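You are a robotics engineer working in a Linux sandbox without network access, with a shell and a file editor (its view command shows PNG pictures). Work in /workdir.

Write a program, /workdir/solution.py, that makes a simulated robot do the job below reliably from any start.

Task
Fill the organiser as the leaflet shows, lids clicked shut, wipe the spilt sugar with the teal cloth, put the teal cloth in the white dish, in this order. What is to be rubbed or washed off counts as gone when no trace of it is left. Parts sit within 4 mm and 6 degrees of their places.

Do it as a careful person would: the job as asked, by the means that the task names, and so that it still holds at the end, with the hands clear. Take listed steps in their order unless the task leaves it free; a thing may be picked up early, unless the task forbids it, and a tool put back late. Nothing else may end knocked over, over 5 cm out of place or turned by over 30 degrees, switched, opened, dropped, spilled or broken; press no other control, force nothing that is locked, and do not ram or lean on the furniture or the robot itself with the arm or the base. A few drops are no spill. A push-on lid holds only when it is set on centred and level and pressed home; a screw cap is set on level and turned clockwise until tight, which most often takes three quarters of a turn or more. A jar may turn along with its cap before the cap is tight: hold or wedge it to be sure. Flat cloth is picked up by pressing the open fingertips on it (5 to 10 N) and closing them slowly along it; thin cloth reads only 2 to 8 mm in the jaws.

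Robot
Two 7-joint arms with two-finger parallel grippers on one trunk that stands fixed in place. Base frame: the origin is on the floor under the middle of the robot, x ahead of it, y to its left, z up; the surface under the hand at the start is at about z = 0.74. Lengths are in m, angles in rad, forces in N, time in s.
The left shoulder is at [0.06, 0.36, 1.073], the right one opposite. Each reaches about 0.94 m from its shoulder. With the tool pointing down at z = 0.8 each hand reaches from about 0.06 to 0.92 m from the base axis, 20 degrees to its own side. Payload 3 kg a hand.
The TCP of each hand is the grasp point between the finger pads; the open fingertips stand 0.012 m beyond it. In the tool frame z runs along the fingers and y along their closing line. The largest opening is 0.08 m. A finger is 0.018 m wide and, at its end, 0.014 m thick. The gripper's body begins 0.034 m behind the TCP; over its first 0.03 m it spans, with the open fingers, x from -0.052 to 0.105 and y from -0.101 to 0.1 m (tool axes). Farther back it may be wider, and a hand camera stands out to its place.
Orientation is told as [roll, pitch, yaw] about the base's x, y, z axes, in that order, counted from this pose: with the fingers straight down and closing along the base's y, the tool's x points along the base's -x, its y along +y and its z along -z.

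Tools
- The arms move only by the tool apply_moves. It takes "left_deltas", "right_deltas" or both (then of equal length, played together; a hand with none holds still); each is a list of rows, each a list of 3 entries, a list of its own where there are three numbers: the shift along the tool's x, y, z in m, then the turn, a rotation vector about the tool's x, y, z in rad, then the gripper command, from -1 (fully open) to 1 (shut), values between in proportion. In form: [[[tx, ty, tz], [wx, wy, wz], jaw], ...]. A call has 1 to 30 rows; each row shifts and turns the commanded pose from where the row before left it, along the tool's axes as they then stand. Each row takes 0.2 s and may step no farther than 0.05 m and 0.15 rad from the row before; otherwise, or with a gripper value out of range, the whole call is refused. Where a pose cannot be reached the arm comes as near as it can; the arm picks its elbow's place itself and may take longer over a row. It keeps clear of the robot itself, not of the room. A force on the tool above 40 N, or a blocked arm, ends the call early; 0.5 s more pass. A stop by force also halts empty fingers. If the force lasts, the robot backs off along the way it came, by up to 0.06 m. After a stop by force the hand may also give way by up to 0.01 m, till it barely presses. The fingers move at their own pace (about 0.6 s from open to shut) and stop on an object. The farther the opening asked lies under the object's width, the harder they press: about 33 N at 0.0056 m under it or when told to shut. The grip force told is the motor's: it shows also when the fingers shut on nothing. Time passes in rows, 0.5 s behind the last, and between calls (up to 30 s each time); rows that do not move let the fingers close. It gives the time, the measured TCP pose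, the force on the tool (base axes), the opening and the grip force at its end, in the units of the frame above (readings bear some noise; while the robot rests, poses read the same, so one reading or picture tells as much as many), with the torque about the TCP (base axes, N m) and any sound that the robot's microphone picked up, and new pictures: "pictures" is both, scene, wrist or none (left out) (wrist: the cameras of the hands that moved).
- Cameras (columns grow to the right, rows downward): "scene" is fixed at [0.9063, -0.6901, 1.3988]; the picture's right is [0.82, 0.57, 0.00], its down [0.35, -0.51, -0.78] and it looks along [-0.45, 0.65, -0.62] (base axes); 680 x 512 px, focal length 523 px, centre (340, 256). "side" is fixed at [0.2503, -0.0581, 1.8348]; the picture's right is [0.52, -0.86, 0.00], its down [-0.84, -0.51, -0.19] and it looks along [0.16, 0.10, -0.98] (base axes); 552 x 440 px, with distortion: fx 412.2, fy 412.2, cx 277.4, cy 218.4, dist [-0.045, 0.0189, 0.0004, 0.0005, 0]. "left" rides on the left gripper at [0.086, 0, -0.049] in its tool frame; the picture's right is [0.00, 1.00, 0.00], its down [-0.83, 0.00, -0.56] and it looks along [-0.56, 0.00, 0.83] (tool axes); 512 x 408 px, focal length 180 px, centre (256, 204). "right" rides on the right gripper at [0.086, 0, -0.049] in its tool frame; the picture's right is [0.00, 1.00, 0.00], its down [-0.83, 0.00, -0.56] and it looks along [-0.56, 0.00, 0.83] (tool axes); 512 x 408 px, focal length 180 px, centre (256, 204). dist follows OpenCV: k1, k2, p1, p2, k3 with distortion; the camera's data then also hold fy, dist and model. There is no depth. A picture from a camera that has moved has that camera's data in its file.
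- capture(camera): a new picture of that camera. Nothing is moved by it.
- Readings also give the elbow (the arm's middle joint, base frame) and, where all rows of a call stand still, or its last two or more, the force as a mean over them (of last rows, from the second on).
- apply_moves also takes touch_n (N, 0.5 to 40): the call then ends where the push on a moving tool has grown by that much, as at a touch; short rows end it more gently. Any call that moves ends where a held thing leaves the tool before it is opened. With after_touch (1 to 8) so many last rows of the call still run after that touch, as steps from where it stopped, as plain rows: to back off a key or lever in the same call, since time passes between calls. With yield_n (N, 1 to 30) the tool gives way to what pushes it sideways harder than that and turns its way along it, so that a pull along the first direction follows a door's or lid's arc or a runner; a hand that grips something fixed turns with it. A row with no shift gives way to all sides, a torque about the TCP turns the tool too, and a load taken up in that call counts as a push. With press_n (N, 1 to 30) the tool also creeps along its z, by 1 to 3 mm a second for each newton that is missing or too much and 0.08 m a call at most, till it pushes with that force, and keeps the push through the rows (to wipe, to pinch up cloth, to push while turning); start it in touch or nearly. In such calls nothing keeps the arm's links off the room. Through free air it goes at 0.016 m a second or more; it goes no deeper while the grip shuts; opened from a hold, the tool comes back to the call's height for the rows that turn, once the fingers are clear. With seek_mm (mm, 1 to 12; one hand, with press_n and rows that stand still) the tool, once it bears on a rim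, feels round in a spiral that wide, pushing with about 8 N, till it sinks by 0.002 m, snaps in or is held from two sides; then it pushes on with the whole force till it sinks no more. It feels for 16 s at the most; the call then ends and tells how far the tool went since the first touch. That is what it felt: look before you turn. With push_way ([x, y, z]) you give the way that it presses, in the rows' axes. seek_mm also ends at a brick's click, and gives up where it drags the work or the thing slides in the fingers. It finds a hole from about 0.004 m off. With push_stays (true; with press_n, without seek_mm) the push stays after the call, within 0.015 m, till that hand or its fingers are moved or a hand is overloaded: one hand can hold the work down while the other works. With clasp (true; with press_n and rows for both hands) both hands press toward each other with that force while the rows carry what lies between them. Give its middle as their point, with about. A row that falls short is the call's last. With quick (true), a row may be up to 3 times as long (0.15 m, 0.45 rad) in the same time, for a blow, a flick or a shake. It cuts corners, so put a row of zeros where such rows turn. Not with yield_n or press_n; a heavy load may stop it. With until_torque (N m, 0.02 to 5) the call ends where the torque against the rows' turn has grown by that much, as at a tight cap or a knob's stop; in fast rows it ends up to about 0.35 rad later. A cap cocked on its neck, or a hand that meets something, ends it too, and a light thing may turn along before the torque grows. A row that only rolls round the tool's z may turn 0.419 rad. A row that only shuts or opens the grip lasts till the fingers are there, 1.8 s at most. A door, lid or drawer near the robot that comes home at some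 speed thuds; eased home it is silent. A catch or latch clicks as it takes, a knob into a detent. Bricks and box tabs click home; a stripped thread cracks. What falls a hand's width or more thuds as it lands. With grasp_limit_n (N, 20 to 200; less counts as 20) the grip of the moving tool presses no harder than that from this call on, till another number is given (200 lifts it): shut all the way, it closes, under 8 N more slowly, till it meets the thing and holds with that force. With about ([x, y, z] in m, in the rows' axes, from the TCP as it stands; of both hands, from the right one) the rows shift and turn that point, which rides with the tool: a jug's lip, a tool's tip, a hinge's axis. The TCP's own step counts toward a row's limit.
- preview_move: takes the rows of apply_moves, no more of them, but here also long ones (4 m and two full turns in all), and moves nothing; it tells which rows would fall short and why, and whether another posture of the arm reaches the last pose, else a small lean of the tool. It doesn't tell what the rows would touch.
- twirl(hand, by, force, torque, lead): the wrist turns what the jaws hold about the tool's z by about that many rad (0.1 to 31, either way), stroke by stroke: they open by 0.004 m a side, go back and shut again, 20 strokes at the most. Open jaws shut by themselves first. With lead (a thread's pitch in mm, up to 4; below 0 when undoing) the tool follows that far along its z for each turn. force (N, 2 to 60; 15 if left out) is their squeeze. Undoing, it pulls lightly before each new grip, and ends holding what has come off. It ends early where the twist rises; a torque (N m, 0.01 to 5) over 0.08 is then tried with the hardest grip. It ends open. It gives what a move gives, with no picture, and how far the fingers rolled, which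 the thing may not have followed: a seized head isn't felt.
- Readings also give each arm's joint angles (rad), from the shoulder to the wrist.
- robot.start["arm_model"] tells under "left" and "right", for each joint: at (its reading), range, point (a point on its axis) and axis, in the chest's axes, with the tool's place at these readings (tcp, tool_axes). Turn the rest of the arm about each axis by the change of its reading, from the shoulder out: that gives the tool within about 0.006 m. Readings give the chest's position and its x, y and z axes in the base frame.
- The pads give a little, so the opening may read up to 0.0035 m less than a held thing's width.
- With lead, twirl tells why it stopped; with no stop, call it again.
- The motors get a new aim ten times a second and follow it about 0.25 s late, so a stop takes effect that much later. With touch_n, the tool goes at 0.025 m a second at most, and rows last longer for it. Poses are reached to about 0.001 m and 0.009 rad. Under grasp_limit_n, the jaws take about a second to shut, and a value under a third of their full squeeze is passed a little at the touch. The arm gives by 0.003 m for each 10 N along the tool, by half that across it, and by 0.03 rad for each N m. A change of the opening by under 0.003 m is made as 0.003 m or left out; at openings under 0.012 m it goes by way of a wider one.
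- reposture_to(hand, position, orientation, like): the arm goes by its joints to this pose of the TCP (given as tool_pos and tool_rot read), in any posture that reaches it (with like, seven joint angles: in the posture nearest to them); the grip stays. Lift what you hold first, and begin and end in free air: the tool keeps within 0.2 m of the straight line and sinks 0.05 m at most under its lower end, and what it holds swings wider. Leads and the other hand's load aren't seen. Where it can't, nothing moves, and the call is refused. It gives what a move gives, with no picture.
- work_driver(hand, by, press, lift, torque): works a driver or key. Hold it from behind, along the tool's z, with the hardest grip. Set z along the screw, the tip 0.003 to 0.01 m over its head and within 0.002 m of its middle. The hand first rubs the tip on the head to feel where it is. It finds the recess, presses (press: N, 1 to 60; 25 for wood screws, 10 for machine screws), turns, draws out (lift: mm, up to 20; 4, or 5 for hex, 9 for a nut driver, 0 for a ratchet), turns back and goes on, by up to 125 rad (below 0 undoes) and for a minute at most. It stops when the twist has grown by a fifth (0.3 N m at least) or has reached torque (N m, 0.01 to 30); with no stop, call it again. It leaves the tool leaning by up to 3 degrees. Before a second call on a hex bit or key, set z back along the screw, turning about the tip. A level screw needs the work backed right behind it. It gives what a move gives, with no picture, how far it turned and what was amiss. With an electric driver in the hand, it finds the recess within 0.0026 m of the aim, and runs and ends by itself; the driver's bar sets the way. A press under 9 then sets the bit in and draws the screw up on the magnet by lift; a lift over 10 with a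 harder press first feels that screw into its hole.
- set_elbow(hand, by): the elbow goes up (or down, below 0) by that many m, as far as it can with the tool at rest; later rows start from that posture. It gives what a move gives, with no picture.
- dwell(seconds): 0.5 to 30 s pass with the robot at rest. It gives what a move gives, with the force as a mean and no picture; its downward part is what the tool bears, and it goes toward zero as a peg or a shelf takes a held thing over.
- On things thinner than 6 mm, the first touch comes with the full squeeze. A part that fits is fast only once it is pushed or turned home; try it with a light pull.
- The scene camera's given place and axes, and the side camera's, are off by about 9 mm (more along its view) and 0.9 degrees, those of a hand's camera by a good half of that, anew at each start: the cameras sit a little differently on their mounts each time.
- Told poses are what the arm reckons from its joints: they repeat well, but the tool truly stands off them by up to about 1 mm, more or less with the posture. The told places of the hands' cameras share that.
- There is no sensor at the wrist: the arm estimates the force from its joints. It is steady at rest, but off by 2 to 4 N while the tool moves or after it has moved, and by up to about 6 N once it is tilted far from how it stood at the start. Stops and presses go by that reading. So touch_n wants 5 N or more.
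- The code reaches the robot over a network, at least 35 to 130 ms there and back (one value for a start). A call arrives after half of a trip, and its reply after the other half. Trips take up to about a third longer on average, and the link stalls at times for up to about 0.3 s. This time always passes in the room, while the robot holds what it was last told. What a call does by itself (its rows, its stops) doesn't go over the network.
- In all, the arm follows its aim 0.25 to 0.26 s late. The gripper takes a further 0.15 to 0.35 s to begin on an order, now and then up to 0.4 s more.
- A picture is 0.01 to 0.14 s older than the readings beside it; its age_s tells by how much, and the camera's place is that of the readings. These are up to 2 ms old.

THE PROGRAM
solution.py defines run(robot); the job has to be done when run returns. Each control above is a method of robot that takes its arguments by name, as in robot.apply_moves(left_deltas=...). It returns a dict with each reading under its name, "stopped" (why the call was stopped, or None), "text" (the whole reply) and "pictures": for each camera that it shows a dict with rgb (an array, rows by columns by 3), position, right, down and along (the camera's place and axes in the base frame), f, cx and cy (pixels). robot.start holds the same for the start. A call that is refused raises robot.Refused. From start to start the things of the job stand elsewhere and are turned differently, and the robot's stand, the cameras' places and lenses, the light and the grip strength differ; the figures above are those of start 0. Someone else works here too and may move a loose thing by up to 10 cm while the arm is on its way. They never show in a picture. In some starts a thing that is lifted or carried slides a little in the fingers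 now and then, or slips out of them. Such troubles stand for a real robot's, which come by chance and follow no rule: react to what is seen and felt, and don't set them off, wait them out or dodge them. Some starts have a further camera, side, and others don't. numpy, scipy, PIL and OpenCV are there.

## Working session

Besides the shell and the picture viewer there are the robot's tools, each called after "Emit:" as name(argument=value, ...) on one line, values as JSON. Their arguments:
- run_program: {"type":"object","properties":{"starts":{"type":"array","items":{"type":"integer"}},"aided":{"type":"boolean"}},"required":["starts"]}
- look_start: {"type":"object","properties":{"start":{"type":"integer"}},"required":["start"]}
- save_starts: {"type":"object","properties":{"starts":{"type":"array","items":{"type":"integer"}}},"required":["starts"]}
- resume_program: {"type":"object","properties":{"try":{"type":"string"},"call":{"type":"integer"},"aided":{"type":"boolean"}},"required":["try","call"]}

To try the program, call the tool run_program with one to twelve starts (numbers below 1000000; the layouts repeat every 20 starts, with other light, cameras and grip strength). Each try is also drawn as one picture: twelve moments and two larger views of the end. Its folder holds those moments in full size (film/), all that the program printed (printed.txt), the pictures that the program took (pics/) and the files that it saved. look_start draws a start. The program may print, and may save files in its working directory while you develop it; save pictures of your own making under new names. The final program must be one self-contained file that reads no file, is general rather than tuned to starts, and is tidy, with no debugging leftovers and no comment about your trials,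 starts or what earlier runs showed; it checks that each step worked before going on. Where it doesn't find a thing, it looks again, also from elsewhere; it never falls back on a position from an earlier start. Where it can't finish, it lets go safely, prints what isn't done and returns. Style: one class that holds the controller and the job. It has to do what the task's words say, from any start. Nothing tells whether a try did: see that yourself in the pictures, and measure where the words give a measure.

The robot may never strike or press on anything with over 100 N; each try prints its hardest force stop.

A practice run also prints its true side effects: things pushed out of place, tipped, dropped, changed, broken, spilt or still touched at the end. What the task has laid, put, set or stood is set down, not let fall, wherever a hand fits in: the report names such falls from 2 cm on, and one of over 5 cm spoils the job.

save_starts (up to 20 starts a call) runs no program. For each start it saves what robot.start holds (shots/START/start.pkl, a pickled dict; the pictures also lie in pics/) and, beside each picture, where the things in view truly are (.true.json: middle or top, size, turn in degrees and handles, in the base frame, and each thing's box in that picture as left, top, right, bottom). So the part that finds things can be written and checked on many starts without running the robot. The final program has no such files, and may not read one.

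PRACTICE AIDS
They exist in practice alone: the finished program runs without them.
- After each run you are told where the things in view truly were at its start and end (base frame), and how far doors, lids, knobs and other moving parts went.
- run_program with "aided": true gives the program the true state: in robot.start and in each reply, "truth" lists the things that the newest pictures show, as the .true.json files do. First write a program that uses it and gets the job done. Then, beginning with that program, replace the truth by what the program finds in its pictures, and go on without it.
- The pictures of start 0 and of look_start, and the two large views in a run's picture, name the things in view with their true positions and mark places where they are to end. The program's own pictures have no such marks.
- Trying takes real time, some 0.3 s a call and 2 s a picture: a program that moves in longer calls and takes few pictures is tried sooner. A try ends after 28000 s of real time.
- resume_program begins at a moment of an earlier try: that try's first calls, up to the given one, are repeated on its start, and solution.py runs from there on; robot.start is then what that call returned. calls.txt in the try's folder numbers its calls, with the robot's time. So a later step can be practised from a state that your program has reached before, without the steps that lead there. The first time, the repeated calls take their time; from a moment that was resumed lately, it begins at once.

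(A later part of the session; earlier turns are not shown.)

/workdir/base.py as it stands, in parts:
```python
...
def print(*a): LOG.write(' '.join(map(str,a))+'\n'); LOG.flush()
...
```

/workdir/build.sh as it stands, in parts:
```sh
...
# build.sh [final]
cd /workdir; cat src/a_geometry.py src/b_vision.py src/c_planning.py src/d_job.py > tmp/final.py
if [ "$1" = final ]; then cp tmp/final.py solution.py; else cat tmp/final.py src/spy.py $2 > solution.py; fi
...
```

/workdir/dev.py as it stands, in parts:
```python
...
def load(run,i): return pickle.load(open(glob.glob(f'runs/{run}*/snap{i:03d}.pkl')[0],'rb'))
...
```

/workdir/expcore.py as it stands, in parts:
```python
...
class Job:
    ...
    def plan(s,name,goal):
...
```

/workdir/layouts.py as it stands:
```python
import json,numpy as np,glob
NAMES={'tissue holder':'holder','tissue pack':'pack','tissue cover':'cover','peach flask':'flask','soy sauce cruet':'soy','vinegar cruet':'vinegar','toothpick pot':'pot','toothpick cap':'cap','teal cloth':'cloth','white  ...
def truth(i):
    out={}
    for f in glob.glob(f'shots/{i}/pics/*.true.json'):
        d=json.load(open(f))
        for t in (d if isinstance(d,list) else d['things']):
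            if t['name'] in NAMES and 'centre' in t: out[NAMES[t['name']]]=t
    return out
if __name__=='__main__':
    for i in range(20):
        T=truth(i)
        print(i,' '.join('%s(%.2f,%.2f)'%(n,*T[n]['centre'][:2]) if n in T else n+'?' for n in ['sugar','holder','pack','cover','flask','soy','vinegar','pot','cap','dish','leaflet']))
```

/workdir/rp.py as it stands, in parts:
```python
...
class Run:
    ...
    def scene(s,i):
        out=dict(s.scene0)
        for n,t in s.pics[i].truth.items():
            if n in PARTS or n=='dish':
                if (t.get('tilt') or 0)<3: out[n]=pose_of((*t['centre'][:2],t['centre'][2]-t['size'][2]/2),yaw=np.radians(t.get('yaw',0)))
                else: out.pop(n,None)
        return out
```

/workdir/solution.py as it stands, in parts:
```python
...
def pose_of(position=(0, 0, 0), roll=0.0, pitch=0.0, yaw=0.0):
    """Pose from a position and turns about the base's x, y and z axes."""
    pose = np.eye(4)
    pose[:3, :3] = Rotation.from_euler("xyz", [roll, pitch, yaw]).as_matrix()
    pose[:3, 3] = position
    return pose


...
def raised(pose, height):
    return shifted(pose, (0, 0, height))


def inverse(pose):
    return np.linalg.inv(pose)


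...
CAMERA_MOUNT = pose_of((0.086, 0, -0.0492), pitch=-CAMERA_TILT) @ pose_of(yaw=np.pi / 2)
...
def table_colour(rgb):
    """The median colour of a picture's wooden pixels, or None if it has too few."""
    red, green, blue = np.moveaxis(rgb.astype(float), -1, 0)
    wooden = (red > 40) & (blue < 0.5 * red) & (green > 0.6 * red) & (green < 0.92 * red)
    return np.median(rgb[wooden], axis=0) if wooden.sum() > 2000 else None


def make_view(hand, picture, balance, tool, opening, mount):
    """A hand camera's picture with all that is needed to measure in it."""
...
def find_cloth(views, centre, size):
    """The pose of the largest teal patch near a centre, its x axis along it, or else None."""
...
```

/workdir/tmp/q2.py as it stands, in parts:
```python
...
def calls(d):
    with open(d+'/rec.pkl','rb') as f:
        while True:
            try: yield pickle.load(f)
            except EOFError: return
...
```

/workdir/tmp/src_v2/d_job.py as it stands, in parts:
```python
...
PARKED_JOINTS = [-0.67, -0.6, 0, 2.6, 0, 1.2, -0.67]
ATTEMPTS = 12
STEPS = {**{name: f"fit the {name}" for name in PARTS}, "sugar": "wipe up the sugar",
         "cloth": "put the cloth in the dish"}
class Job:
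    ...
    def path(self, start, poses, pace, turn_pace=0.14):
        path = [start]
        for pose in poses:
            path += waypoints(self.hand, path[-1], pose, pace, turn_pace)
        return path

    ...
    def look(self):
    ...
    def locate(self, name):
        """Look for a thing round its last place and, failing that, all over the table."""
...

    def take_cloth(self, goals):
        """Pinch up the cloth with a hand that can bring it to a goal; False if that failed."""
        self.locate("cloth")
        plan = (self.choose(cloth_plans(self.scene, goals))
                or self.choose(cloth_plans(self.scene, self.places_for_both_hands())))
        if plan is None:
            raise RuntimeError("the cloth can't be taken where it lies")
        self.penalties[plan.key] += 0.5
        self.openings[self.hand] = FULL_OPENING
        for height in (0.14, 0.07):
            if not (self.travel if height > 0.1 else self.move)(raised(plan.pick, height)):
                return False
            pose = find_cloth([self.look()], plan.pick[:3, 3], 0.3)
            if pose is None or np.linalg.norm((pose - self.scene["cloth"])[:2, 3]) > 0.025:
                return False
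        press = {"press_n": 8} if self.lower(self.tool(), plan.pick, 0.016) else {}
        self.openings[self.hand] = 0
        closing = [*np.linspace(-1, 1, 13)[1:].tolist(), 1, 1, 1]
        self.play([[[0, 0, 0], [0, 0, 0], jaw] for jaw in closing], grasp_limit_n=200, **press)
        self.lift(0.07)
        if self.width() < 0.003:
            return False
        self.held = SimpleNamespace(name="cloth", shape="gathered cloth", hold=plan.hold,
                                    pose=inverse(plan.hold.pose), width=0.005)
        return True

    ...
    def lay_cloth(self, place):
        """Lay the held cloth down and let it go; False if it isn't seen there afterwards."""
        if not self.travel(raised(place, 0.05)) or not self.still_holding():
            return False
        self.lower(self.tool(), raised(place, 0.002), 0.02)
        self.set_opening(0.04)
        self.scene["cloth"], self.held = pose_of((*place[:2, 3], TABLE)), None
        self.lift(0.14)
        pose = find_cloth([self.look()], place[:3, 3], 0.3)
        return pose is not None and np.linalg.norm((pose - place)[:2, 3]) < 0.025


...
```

Emit:
run_program(starts=[128,129,130,131,132,133])

```text
start 128: the program ran to its end; ended at 497 s after 274 calls; force stops 0; side effects: none; picture: runs/049_start128/film.png
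truly, at the start (base frame, m): tissue holder middle [0.701, 0.21, 0.755], turned 34.0 degrees; tissue pack middle [0.438, 0.121, 0.763], turned 105.0 degrees; peach flask middle [0.355, -0.231, 0.8], turned 113.0 degrees; soy sauce cruet middle [0.429, -0.009, 0.783], turned 26.0 degrees; vinegar cruet middle [0.349, 0.036, 0.783], turned 153.0 degrees; toothpick pot middle [0.351, -0.079, 0.77], turned -152.0 degrees; tissue cover middle [0.549, 0.29, 0.762], turned -97.0 degrees; toothpick cap middle [0.505, -0.331, 0.752], turned 131.0 degrees; teal cloth middle [0.378, 0.291, 0.745], its own corners [[0.324, 0.343, 0.741], [0.321, 0.337, 0.744], [0.321, 0.336, 0.746], [0.329, 0.341, 0.749]], 28% lying open; spilt sugar middle [0.395, -0.05, 0.74], turned 90.0 degrees; white dish top [0.631, -0.247, 0.743], turned 90.0 degrees; white dish middle [0.631, -0.247, 0.748], turned -90.0 degrees; leaflet middle [0.841, -0.087, 0.873], turned -92.0 degrees
truly, at the end (base frame, m): tissue holder middle [0.605, 0.018, 0.761], turned 90.0 degrees; tissue pack middle [0.604, 0.018, 0.773], turned 90.0 degrees; peach flask middle [0.604, -0.104, 0.806], turned 113.0 degrees; soy sauce cruet middle [0.53, 0.053, 0.789], turned 26.0 degrees; vinegar cruet middle [0.53, -0.025, 0.789], turned 153.0 degrees; toothpick pot middle [0.53, -0.103, 0.777], turned 180.0 degrees; tissue cover middle [0.605, 0.018, 0.784], turned -90.0 degrees; toothpick cap middle [0.53, -0.103, 0.802], turned -139.0 degrees; teal cloth middle [0.638, -0.249, 0.754], its own corners [[0.692, -0.3, 0.745], [0.688, -0.295, 0.748], [0.688, -0.292, 0.75], [0.675, -0.295, 0.752]], 24% lying open; spilt sugar middle [0.395, -0.05, 0.74], turned 90.0 degrees; white dish top [0.631, -0.247, 0.743],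 turned 90.0 degrees

start 129: the program ran to its end; ended at 520 s after 295 calls; force stops 0; side effects: none; picture: runs/049_start129/film.png
truly, at the start (base frame, m): tissue holder middle [0.732, 0.208, 0.755], turned -133.0 degrees; tissue pack middle [0.465, 0.015, 0.763], turned 128.0 degrees; peach flask middle [0.53, -0.129, 0.8], turned -145.0 degrees; soy sauce cruet middle [0.562, -0.038, 0.783], turned -123.0 degrees; vinegar cruet middle [0.525, -0.415, 0.783], turned -44.0 degrees; toothpick pot middle [0.509, -0.312, 0.77], turned -90.0 degrees; tissue cover middle [0.606, 0.231, 0.762], turned -88.0 degrees; toothpick cap middle [0.427, -0.222, 0.752], turned -36.0 degrees; teal cloth middle [0.478, 0.291, 0.745], its own corners [[0.424, 0.343, 0.741], [0.421, 0.337, 0.744], [0.421, 0.336, 0.746], [0.429, 0.341, 0.749]], 28% lying open; spilt sugar middle [0.495, -0.05, 0.74], turned 90.0 degrees; white dish top [0.697, -0.312, 0.743], turned -148.0 degrees; white dish middle [0.697, -0.312, 0.748], turned 32.0 degrees; leaflet middle [0.932, 0.078, 0.873], turned -91.0 degrees
truly, at the end (base frame, m): tissue holder middle [0.705, 0.018, 0.761], turned -90.0 degrees; tissue pack middle [0.705, 0.018, 0.773], turned 90.0 degrees; peach flask middle [0.705, -0.103, 0.806], turned -145.0 degrees; soy sauce cruet middle [0.63, 0.053, 0.789], turned -117.0 degrees; vinegar cruet middle [0.63, -0.024, 0.789], turned -14.0 degrees; toothpick pot middle [0.631, -0.103, 0.777], turned -160.0 degrees; tissue cover middle [0.705, 0.018, 0.784], turned -90.0 degrees; toothpick cap middle [0.631, -0.103, 0.803], turned 25.0 degrees; teal cloth middle [0.693, -0.311, 0.761], its own corners [[0.643, -0.323, 0.745], [0.644, -0.33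, 0.746], [0.632, -0.306, 0.745], [0.634, -0.297, 0.751]], 19% lying open; spilt sugar middle [0.495, -0.05, 0.74], turned 90.0 degrees; white dish top [0.697, -0.312, 0.743], turned -148.0 degrees

start 130: the program ran to its end; ended at 620 s after 324 calls; force stops 0; side effects: none; picture: runs/049_start130/film.png
truly, at the start (base frame, m): tissue holder middle [0.592, 0.345, 0.755], turned 142.0 degrees; tissue pack middle [0.332, 0.044, 0.763], turned -24.0 degrees; peach flask middle [0.416, -0.165, 0.8], turned 97.0 degrees; soy sauce cruet middle [0.501, -0.121, 0.783], turned 150.0 degrees; vinegar cruet middle [0.262, -0.046, 0.783], turned 57.0 degrees; toothpick pot middle [0.297, -0.13, 0.77], turned 87.0 degrees; tissue cover middle [0.396, 0.184, 0.762], turned -76.0 degrees; toothpick cap middle [0.317, -0.324, 0.752], turned -111.0 degrees; teal cloth middle [0.328, 0.341, 0.745], its own corners [[0.274, 0.393, 0.741], [0.272, 0.387, 0.744], [0.271, 0.385, 0.746], [0.279, 0.391, 0.749]], 28% lying open; spilt sugar middle [0.345, 0.0, 0.74], turned 90.0 degrees; white dish top [0.473, -0.367, 0.743], turned -10.0 degrees; white dish middle [0.473, -0.367, 0.748], turned 170.0 degrees; leaflet middle [0.701, -0.001, 0.873], turned -96.0 degrees
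truly, at the end (base frame, m): tissue holder middle [0.554, 0.068, 0.761], turned 90.0 degrees; tissue pack middle [0.553, 0.068, 0.773], turned 90.0 degrees; peach flask middle [0.555, -0.053, 0.806], turned 96.0 degrees; soy sauce cruet middle [0.479, 0.102, 0.789], turned 150.0 degrees; vinegar cruet middle [0.48, 0.025, 0.789], turned 57.0 degrees; toothpick pot middle [0.48, -0.053, 0.777], turned 77.0 degrees; tissue cover middle [0.554, 0.068, 0.784], turned -90.0 degrees; toothpick cap middle [0.48, -0.053, 0.802], turned 8.0 degrees; teal cloth middle [0.468, -0.369, 0.757], its own corners [[0.465, -0.431, 0.745], [0.466, -0.432, 0.748], [0.468, -0.434, 0.751], [0.466, -0.428, 0.756]], 21% lying open; spilt sugar middle [0.345, 0.0, 0.74], turned 90.0 degrees; white dish top [0.473, -0.367, 0.743], turned -10.0 degrees; brush comb middle [0.41, -0.815, 0.751], turned -90.0 degrees; white dish middle [0.473, -0.367, 0.748], turned 170.0 degrees

start 131: the program ran to its end; ended at 636 s after 328 calls; force stops 0; side effects: none; picture: runs/049_start131/film.png
truly, at the start (base frame, m): tissue holder middle [0.731, 0.144, 0.755], turned 47.0 degrees; tissue pack middle [0.462, 0.072, 0.763], turned 108.0 degrees; peach flask middle [0.536, -0.177, 0.8], turned -124.0 degrees; soy sauce cruet middle [0.568, -0.001, 0.783], turned 53.0 degrees; vinegar cruet middle [0.632, -0.231, 0.783], turned -63.0 degrees; toothpick pot middle [0.482, -0.327, 0.77], turned 79.0 degrees; tissue cover middle [0.681, 0.339, 0.762], turned -69.0 degrees; toothpick cap middle [0.41, -0.2, 0.752], turned -45.0 degrees; teal cloth middle [0.478, 0.241, 0.745], its own corners [[0.424, 0.293, 0.741], [0.421, 0.287, 0.744], [0.421, 0.286, 0.746],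 [0.429, 0.291, 0.749]], 28% lying open; spilt sugar middle [0.495, -0.1, 0.74], turned 90.0 degrees; white dish top [0.663, -0.461, 0.743], turned 98.0 degrees; white dish middle [0.663, -0.461, 0.748], turned -82.0 degrees; leaflet middle [0.958, 0.007, 0.873], turned -88.0 degrees
truly, at the end (base frame, m): tissue holder middle [0.705, -0.032, 0.761], turned 90.0 degrees; tissue pack middle [0.704, -0.032, 0.773], turned 91.0 degrees; peach flask middle [0.705, -0.152, 0.806], turned -124.0 degrees; soy sauce cruet middle [0.63, 0.004, 0.789], turned 53.0 degrees; vinegar cruet middle [0.63, -0.074, 0.789], turned -63.0 degrees; toothpick pot middle [0.631, -0.152, 0.777], turned 114.0 degrees; tissue cover middle [0.705, -0.032, 0.784], turned -90.0 degrees; toothpick cap middle [0.631, -0.152, 0.802], turned -86.0 degrees; teal cloth middle [0.668, -0.471, 0.764], its own corners [[0.611, -0.491, 0.745], [0.618, -0.498, 0.746], [0.618, -0.503, 0.748], [0.618, -0.496, 0.752]], 16% lying open; spilt sugar middle [0.495, -0.1, 0.74], turned 90.0 degrees; white dish top [0.663, -0.461, 0.743], turned 98.0 degrees

start 132: the program ran to its end; ended at 572 s after 314 calls; force stops 1, the hardest at 40 N; side effects: none; picture: runs/049_start132/film.png
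truly, at the start (base frame, m): tissue holder middle [0.792, 0.26, 0.755], turned 92.0 degrees; tissue pack middle [0.459, 0.079, 0.763], turned -76.0 degrees; peach flask middle [0.467, -0.044, 0.8], turned -146.0 degrees; soy sauce cruet middle [0.695, -0.164, 0.783], turned -39.0 degrees; vinegar cruet middle [0.397, -0.195, 0.783], turned -135.0 degrees; toothpick pot middle [0.559, -0.138, 0.77], turned 20.0 degrees; tissue cover middle [0.589, 0.34, 0.762], turned -78.0 degrees; toothpick cap middle [0.473, -0.182, 0.752], turned -87.0 degrees; teal cloth middle [0.428, 0.341, 0.745], its own corners [[0.374, 0.393, 0.741], [0.371, 0.387, 0.744], [0.371, 0.386, 0.746], [0.379, 0.391, 0.749]], 28% lying open; spilt sugar middle [0.445, 0.0, 0.74], turned 90.0 degrees; white dish top [0.519, -0.341, 0.743], turned 103.0 degrees; leaflet middle [0.901, -0.035, 0.873], turned -92.0 degrees; white dish middle [0.519, -0.341, 0.748], turned -77.0 degrees
truly, at the end (base frame, m): tissue holder middle [0.655, 0.068, 0.761], turned 90.0 degrees; tissue pack middle [0.655, 0.068, 0.773], turned -90.0 degrees; peach flask middle [0.655, -0.053, 0.806], turned -146.0 degrees; soy sauce cruet middle [0.58, 0.104, 0.789], turned -39.0 degrees; vinegar cruet middle [0.579, 0.026, 0.789], turned -135.0 degrees; toothpick pot middle [0.58, -0.054, 0.777], turned 20.0 degrees; tissue cover middle [0.655, 0.068, 0.784], turned -90.0 degrees; toothpick cap middle [0.58, -0.054, 0.802], turned -116.0 degrees; teal cloth middle [0.52, -0.344, 0.764], its own corners [[0.551, -0.324, 0.745], [0.553, -0.31, 0.745], [0.577, -0.315, 0.745], [0.576, -0.322, 0.745]], 18% lying open; spilt sugar middle [0.445, 0.0, 0.74], turned 90.0 degrees; white dish top [0.519, -0.341, 0.743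], turned 103.0 degrees

start 133: the program ran to its end; ended at 510 s after 294 calls; force stops 0; side effects: none; picture: runs/049_start133/film.png
truly, at the start (base frame, m): tissue holder middle [0.654, 0.168, 0.755], turned -107.0 degrees; tissue pack middle [0.615, 0.019, 0.763], turned -95.0 degrees; peach flask middle [0.464, -0.128, 0.8], turned -168.0 degrees; soy sauce cruet middle [0.52, -0.303, 0.783], turned -135.0 degrees; vinegar cruet middle [0.536, -0.034, 0.783], turned -143.0 degrees; toothpick pot middle [0.562, -0.448, 0.77], turned 0.0 degrees; tissue cover middle [0.523, 0.128, 0.762], turned 1.0 degrees; toothpick cap middle [0.714, -0.184, 0.752], turned -156.0 degrees; teal cloth middle [0.528, 0.291, 0.745], its own corners [[0.474, 0.343, 0.741], [0.471, 0.337, 0.744], [0.471, 0.336, 0.746], [0.479, 0.341, 0.749]], 28% lying open; spilt sugar middle [0.545, -0.05, 0.74], turned 90.0 degrees; white dish top [0.716, -0.381, 0.743], turned 68.0 degrees; white dish middle [0.716, -0.381, 0.748], turned -112.0 degrees
truly, at the end (base frame, m): tissue holder middle [0.755, 0.017, 0.761], turned -90.0 degrees; tissue pack middle [0.754, 0.017, 0.773], turned -90.0 degrees; peach flask middle [0.755, -0.102, 0.806], turned -168.0 degrees; soy sauce cruet middle [0.681, 0.053, 0.789], turned -135.0 degrees; vinegar cruet middle [0.679, -0.025, 0.789], turned -143.0 degrees; toothpick pot middle [0.68, -0.102, 0.777], turned -40.0 degrees; tissue cover middle [0.755, 0.017, 0.784], turned 90.0 degrees; toothpick cap middle [0.68, -0.102, 0.802], turned 84.0 degrees; teal cloth middle [0.71, -0.385, 0.764], its own corners [[0.655, -0.384, 0.746], [0.651, -0.381, 0.747], [0.65, -0.384, 0.751], [0.655, -0.378, 0.752]],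 16% lying open; spilt sugar middle [0.545, -0.05, 0.74], turned 90.0 degrees; white dish top [0.716, -0.381, 0.743], turned 68.0 degrees
```

```bash
cd /workdir; grep -c dwell runs/049_*/calls.txt; cat runs/049_*/printed.txt | wc -c; awk 'NF>4' runs/049_start132/calls.txt | head; ls runs/049_start132 runs/049_start132/film; python tmp/sugf.py 049; python - <<'E'
import glob,cv2,numpy as np
ims=[]
for d in sorted(glob.glob('runs/04[789]_*')):
    F=sorted([f for f in glob.glob(d+'/pics/*.png') if 'left' in f or 'right' in f],key=lambda f:int(f.split('/')[-1].split('_')[0]))
    im=cv2.resize(cv2.imread(F[-1])[70:370,106:406],(300,300)); cv2.putText(im,d[-3:],(4,22),0,0.7,(0,0,255),2); ims.append(im)
cv2.imwrite('tmp/b.png',np.vstack([np.hstack(ims[i:i+5]) for i in range(0,20,5)]))
E
```

```text
runs/049_start128/calls.txt:0
runs/049_start129/calls.txt:0
runs/049_start130/calls.txt:1
runs/049_start131/calls.txt:1
runs/049_start132/calls.txt:0
runs/049_start133/calls.txt:0
0
runs/049_start132:
calls.txt
film
film.png
pics
printed.txt
solution.py

runs/049_start132/film:
00_0s.png
01_32s.png
02_59s.png
03_89s.png
04_126s.png
05_163s.png
06_191s.png
07_239s.png
08_301s.png
09_376s.png
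10_476s.png
11_572s.png
runs/049_start128 ['293_left.png'] 257_right.png
runs/049_start129 ['287_left.png'] 252_right.png
runs/049_start130 ['328_left.png'] 291_right.png
runs/049_start131 ['322_left.png'] 286_right.png
runs/049_start132 ['287_left.png'] 256_left.png
runs/049_start133 ['286_left.png'] 249_right.png
```

View /workdir/tmp/a.png

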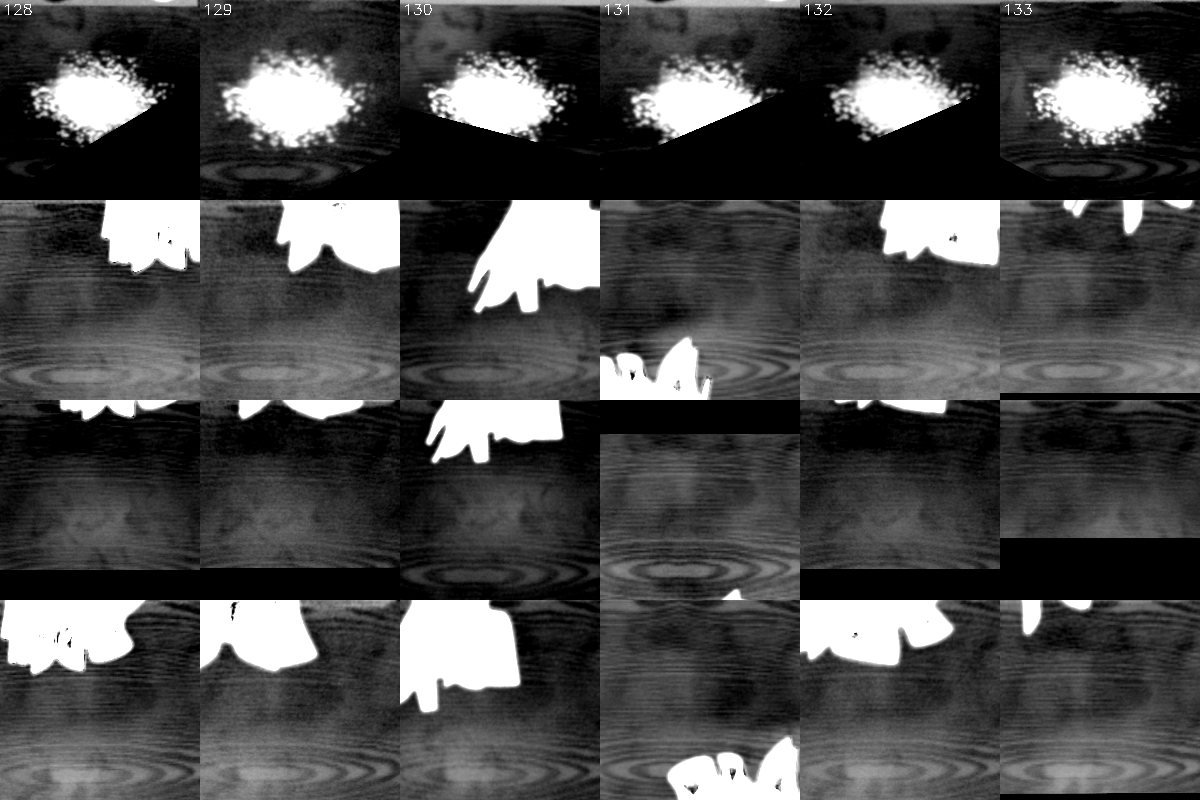

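View /workdir/tmp/b.png

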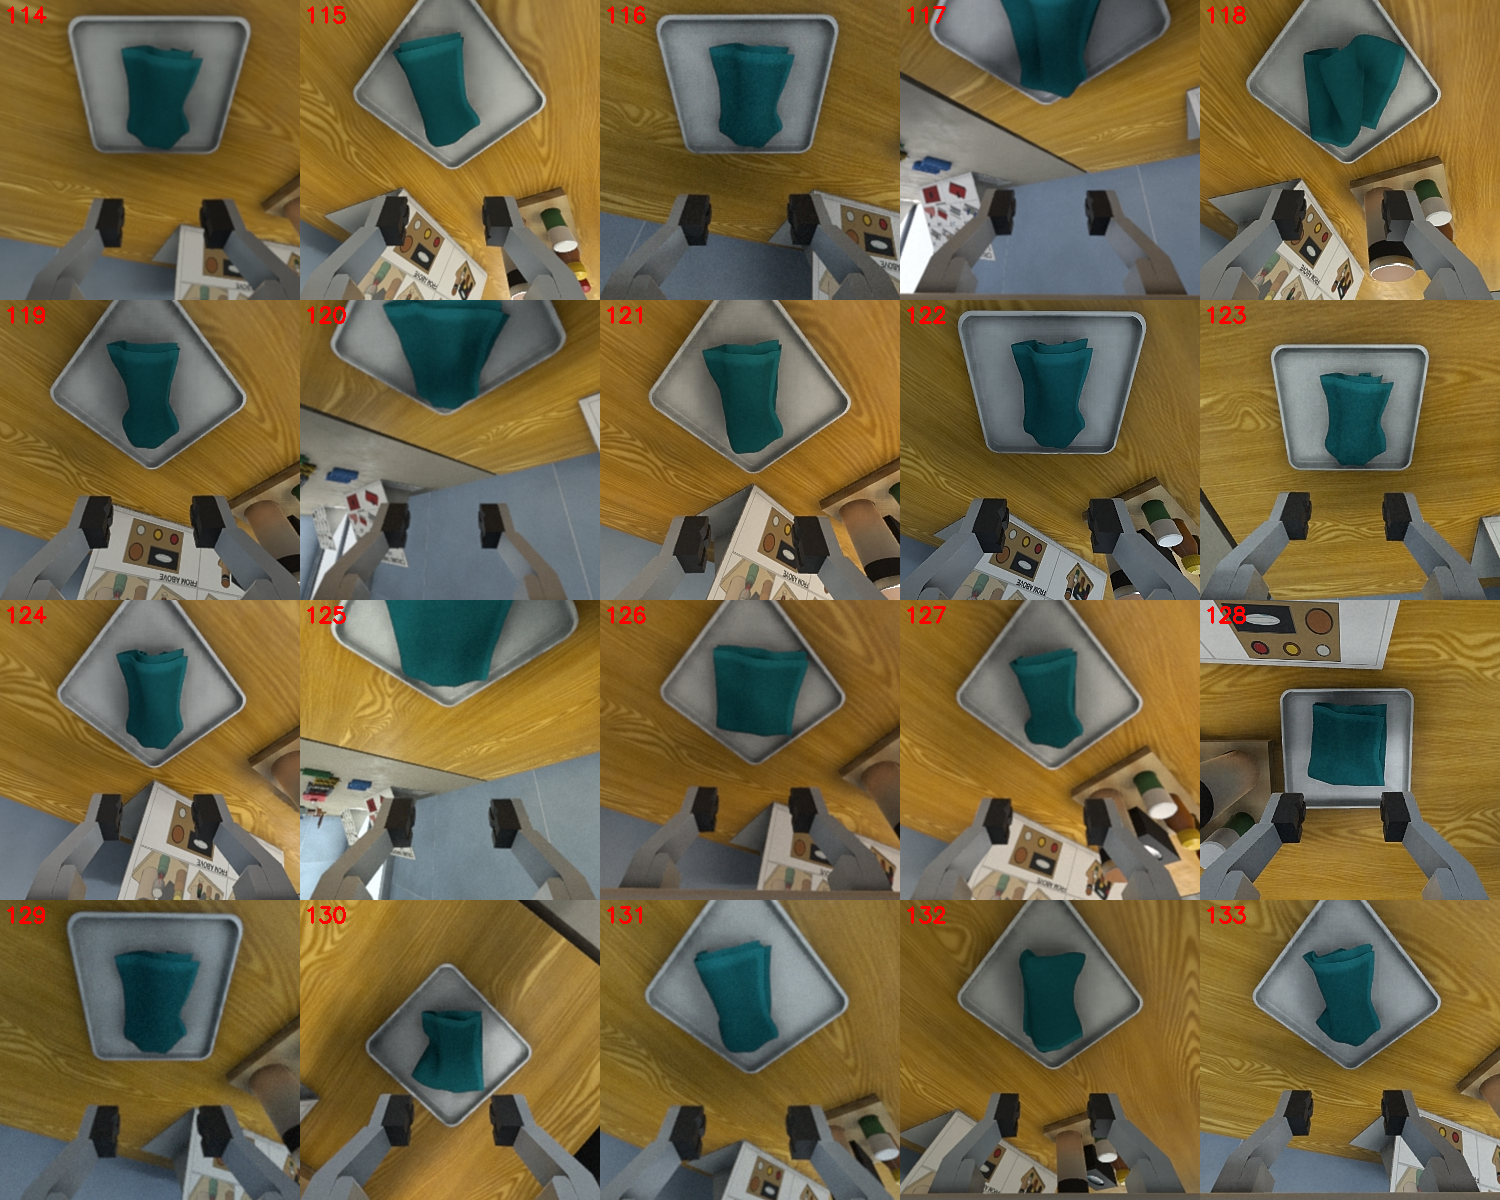

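```bash
cd /workdir; python - <<'E'
import glob,json,numpy as np
d='runs/049_start132'
L=[l.split() for l in open(d+'/calls.txt') if l[0].isdigit()]
F=sorted([f for f in glob.glob(d+'/pics/*.png') if ('left' in f or 'right' in f)],key=lambda f:int(f.split('/')[-1].split('_')[0]))
caps=[l for l in L if l[3]=='capture']; F=F[len(F)-len(caps):]
prev=0; out=[]
k=0
for l in L:
    t=float(l[1]); s=l[3][:4]
    if l[3]=='capture':
        p=json.load(open(F[k][:-4]+'.json'))['position']; s='PIC%s(%s %.2f %.2f %.2f)'%(F[k].split('/')[-1][:3],F[k].split('_')[-1][0],*p); k+=1
    if int(l[0])>215 and s!='prev': out.append('%s:%s+%.1f'%(l[0],s if s!='appl' else '',t-prev))
    prev=t
print(' '.join(out))
E
```

```text
216:+4.5 217:PIC252(l 0.66 0.11 1.01)+0.1 218:+3.2 219:PIC254(l 0.60 0.07 1.01)+0.1 220:+3.2 221:PIC256(l 0.60 -0.01 1.01)+0.1 222:+6.6 223:PIC259(l 0.41 0.51 1.06)+0.2 224:+3.4 225:PIC261(l 0.42 0.35 1.08)+0.1 226:+3.1 227:PIC263(l 0.26 0.30 1.06)+0.2 228:+3.4 229:PIC265(l 0.39 0.17 1.06)+0.1 232:+4.3 233:PIC269(l 0.35 0.34 0.96)+0.1 234:+1.4 235:PIC271(l 0.35 0.34 0.89)+0.1 236:+5.4 237:+5.0 238:+1.6 242:+3.6 243:+4.5 244:+6.7 245:+6.6 246:+1.7 248:+3.2 249:PIC287(l 0.42 -0.05 0.98)+0.3 251:+2.3 252:PIC290(l 0.48 0.00 0.97)+0.1 254:+2.3 255:PIC293(l 0.42 0.05 0.98)+0.1 259:+4.8 260:PIC298(l 0.50 -0.24 0.88)+0.1 262:+2.4 263:+4.0 264:+1.2 265:+2.5 266:PIC305(l 0.50 -0.24 0.92)+0.1 267:+6.8 268:+3.5 269:+4.9 270:PIC309(r 0.48 -0.17 1.06)+0.2 271:+3.4 272:PIC311(r 0.51 -0.33 1.08)+0.1 273:+3.2 274:PIC313(r 0.35 -0.40 1.06)+0.1 275:+3.4 276:PIC316(r 0.50 -0.51 1.06)+0.2 279:+3.5 280:PIC320(r 0.55 -0.44 0.93)+0.2 281:+1.3 282:PIC322(r 0.55 -0.44 0.86)+0.1 283:+5.3 284:+0.7 285:+1.7 286:+6.7 287:PIC327(r 0.49 -0.18 1.06)+0.1 288:+3.4 289:PIC329(r 0.51 -0.34 1.08)+0.2 290:+3.1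 291:PIC332(r 0.36 -0.41 1.06)+0.2 292:+3.4 293:PIC334(r 0.50 -0.52 1.06)+0.2 296:+3.7 297:PIC338(r 0.54 -0.44 0.94)+0.1 298:+1.3 299:PIC340(r 0.54 -0.44 0.87)+0.1 300:+5.3 301:+5.3 302:+1.7 306:+2.8 307:PIC348(r 0.47 -0.41 0.92)+0.2 309:+2.3 310:+4.5 311:+1.3 312:+2.5 313:PIC355(r 0.47 -0.41 0.95)+0.2 314:+4.7
```

```bash
cd /workdir && python - <<'E'
import glob,cv2,numpy as np
ims=[]
for n in (298,305,311,322,340,355):
    f=glob.glob(f'runs/049_start132/pics/{n}_*.png')[0]; im=cv2.imread(f); cv2.putText(im,f.split('/')[-1],(4,22),0,0.7,(0,0,255),2); ims.append(im)
cv2.imwrite('tmp/b.png',np.vstack([np.hstack(ims[:3]),np.hstack(ims[3:])]))
E
```

```text
(no output)
```

View /workdir/tmp/b.png

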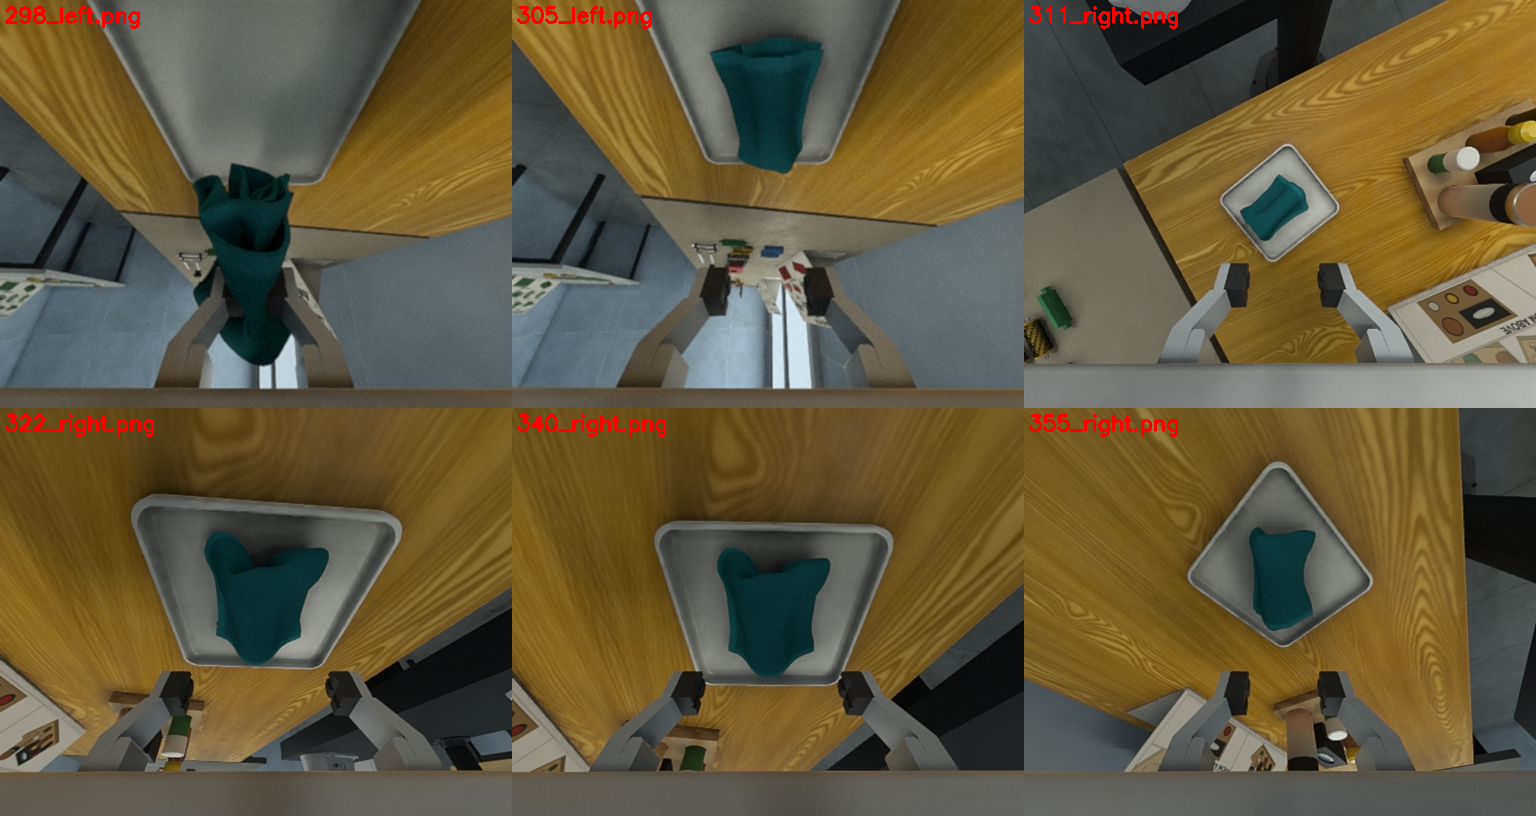

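```bash
cd /workdir && python - <<'E'
def sub(f,a,b):
    s=open(f).read(); assert s.count(a)==1,(f,a,s.count(a)); open(f,'w').write(s.replace(a,b))
f='src/d_job.py'
sub(f,'''ATTEMPTS = 12
''','''CLOTH_SLACK = 0.025
ATTEMPTS = 12
''')
sub(f,'''    def take_cloth(self, goals):
''','''    def sees_cloth_at(self, place):
        pose = find_cloth([self.look()], place[:3, 3], 0.3)
        return pose is not None and np.linalg.norm((pose - place)[:2, 3]) < CLOTH_SLACK

    def take_cloth(self, goals):
''')
sub(f,'''        for height in (0.14, 0.07):
            if not (self.travel if height > 0.1 else self.move)(raised(plan.pick, height)):
                return False
            pose = find_cloth([self.look()], plan.pick[:3, 3], 0.3)
            if pose is None or np.linalg.norm((pose - self.scene["cloth"])[:2, 3]) > 0.025:
                return False
''','''        for go, height in ((self.travel, 0.14), (self.move, 0.07)):
            if not (go(raised(plan.pick, height)) and self.sees_cloth_at(self.scene["cloth"])):
                return False
''')
sub(f,'''        pose = find_cloth([self.look()], place[:3, 3], 0.3)
        return pose is not None and np.linalg.norm((pose - place)[:2, 3]) < 0.025
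''','''        if not self.sees_cloth_at(place):
            self.locate("cloth")
        return np.linalg.norm((self.scene["cloth"] - place)[:2, 3]) < CLOTH_SLACK
''')
E
./build.sh final; awk 'length>100' solution.py; diff tmp/final_v2.py solution.py; cp solution.py tmp/final_v3.py
python - <<'E'
# the second look, replayed on the four high pictures of try 132
import sys; sys.path.insert(0,'/workdir')
exec(open('/workdir/solution.py').read())
import json,glob
V=[]
for n in (309,311,313,316):
    f=glob.glob(f'/workdir/runs/049_start132/pics/{n}_right.png')[0]; j=json.load(open(f[:-4]+'.json')); j['rgb']=cv2.imread(f)[...,::-1]
    told=pose_of(j['position']); told[:3,:3]=np.column_stack([j['right'],j['down'],j['along']])
    V.append(make_view('right',j,table_colour(j['rgb']),told@inverse(CAMERA_MOUNT),0.04,None))
print(find_cloth(V,np.array([.519,-.341]),0.45)[:2,3]-(.519,-.341))
E
```

```text
2034 solution.py
1383a1384
> CLOTH_SLACK = 0.025
1920a1922,1925
>     def sees_cloth_at(self, place):
>         pose = find_cloth([self.look()], place[:3, 3], 0.3)
>         return pose is not None and np.linalg.norm((pose - place)[:2, 3]) < CLOTH_SLACK
> 
1930,1934c1935,1936
<         for height in (0.14, 0.07):
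<             if not (self.travel if height > 0.1 else self.move)(raised(plan.pick, height)):
<                 return False
<             pose = find_cloth([self.look()], plan.pick[:3, 3], 0.3)
<             if pose is None or np.linalg.norm((pose - self.scene["cloth"])[:2, 3]) > 0.025:
---
>         for go, height in ((self.travel, 0.14), (self.move, 0.07)):
>             if not (go(raised(plan.pick, height)) and self.sees_cloth_at(self.scene["cloth"])):
2026,2027c2028,2030
<         pose = find_cloth([self.look()], place[:3, 3], 0.3)
<         return pose is not None and np.linalg.norm((pose - place)[:2, 3]) < 0.025
---
>         if not self.sees_cloth_at(place):
>             self.locate("cloth")
>         return np.linalg.norm((self.scene["cloth"] - place)[:2, 3]) < CLOTH_SLACK
[ 0.00397517 -0.00951467]
```

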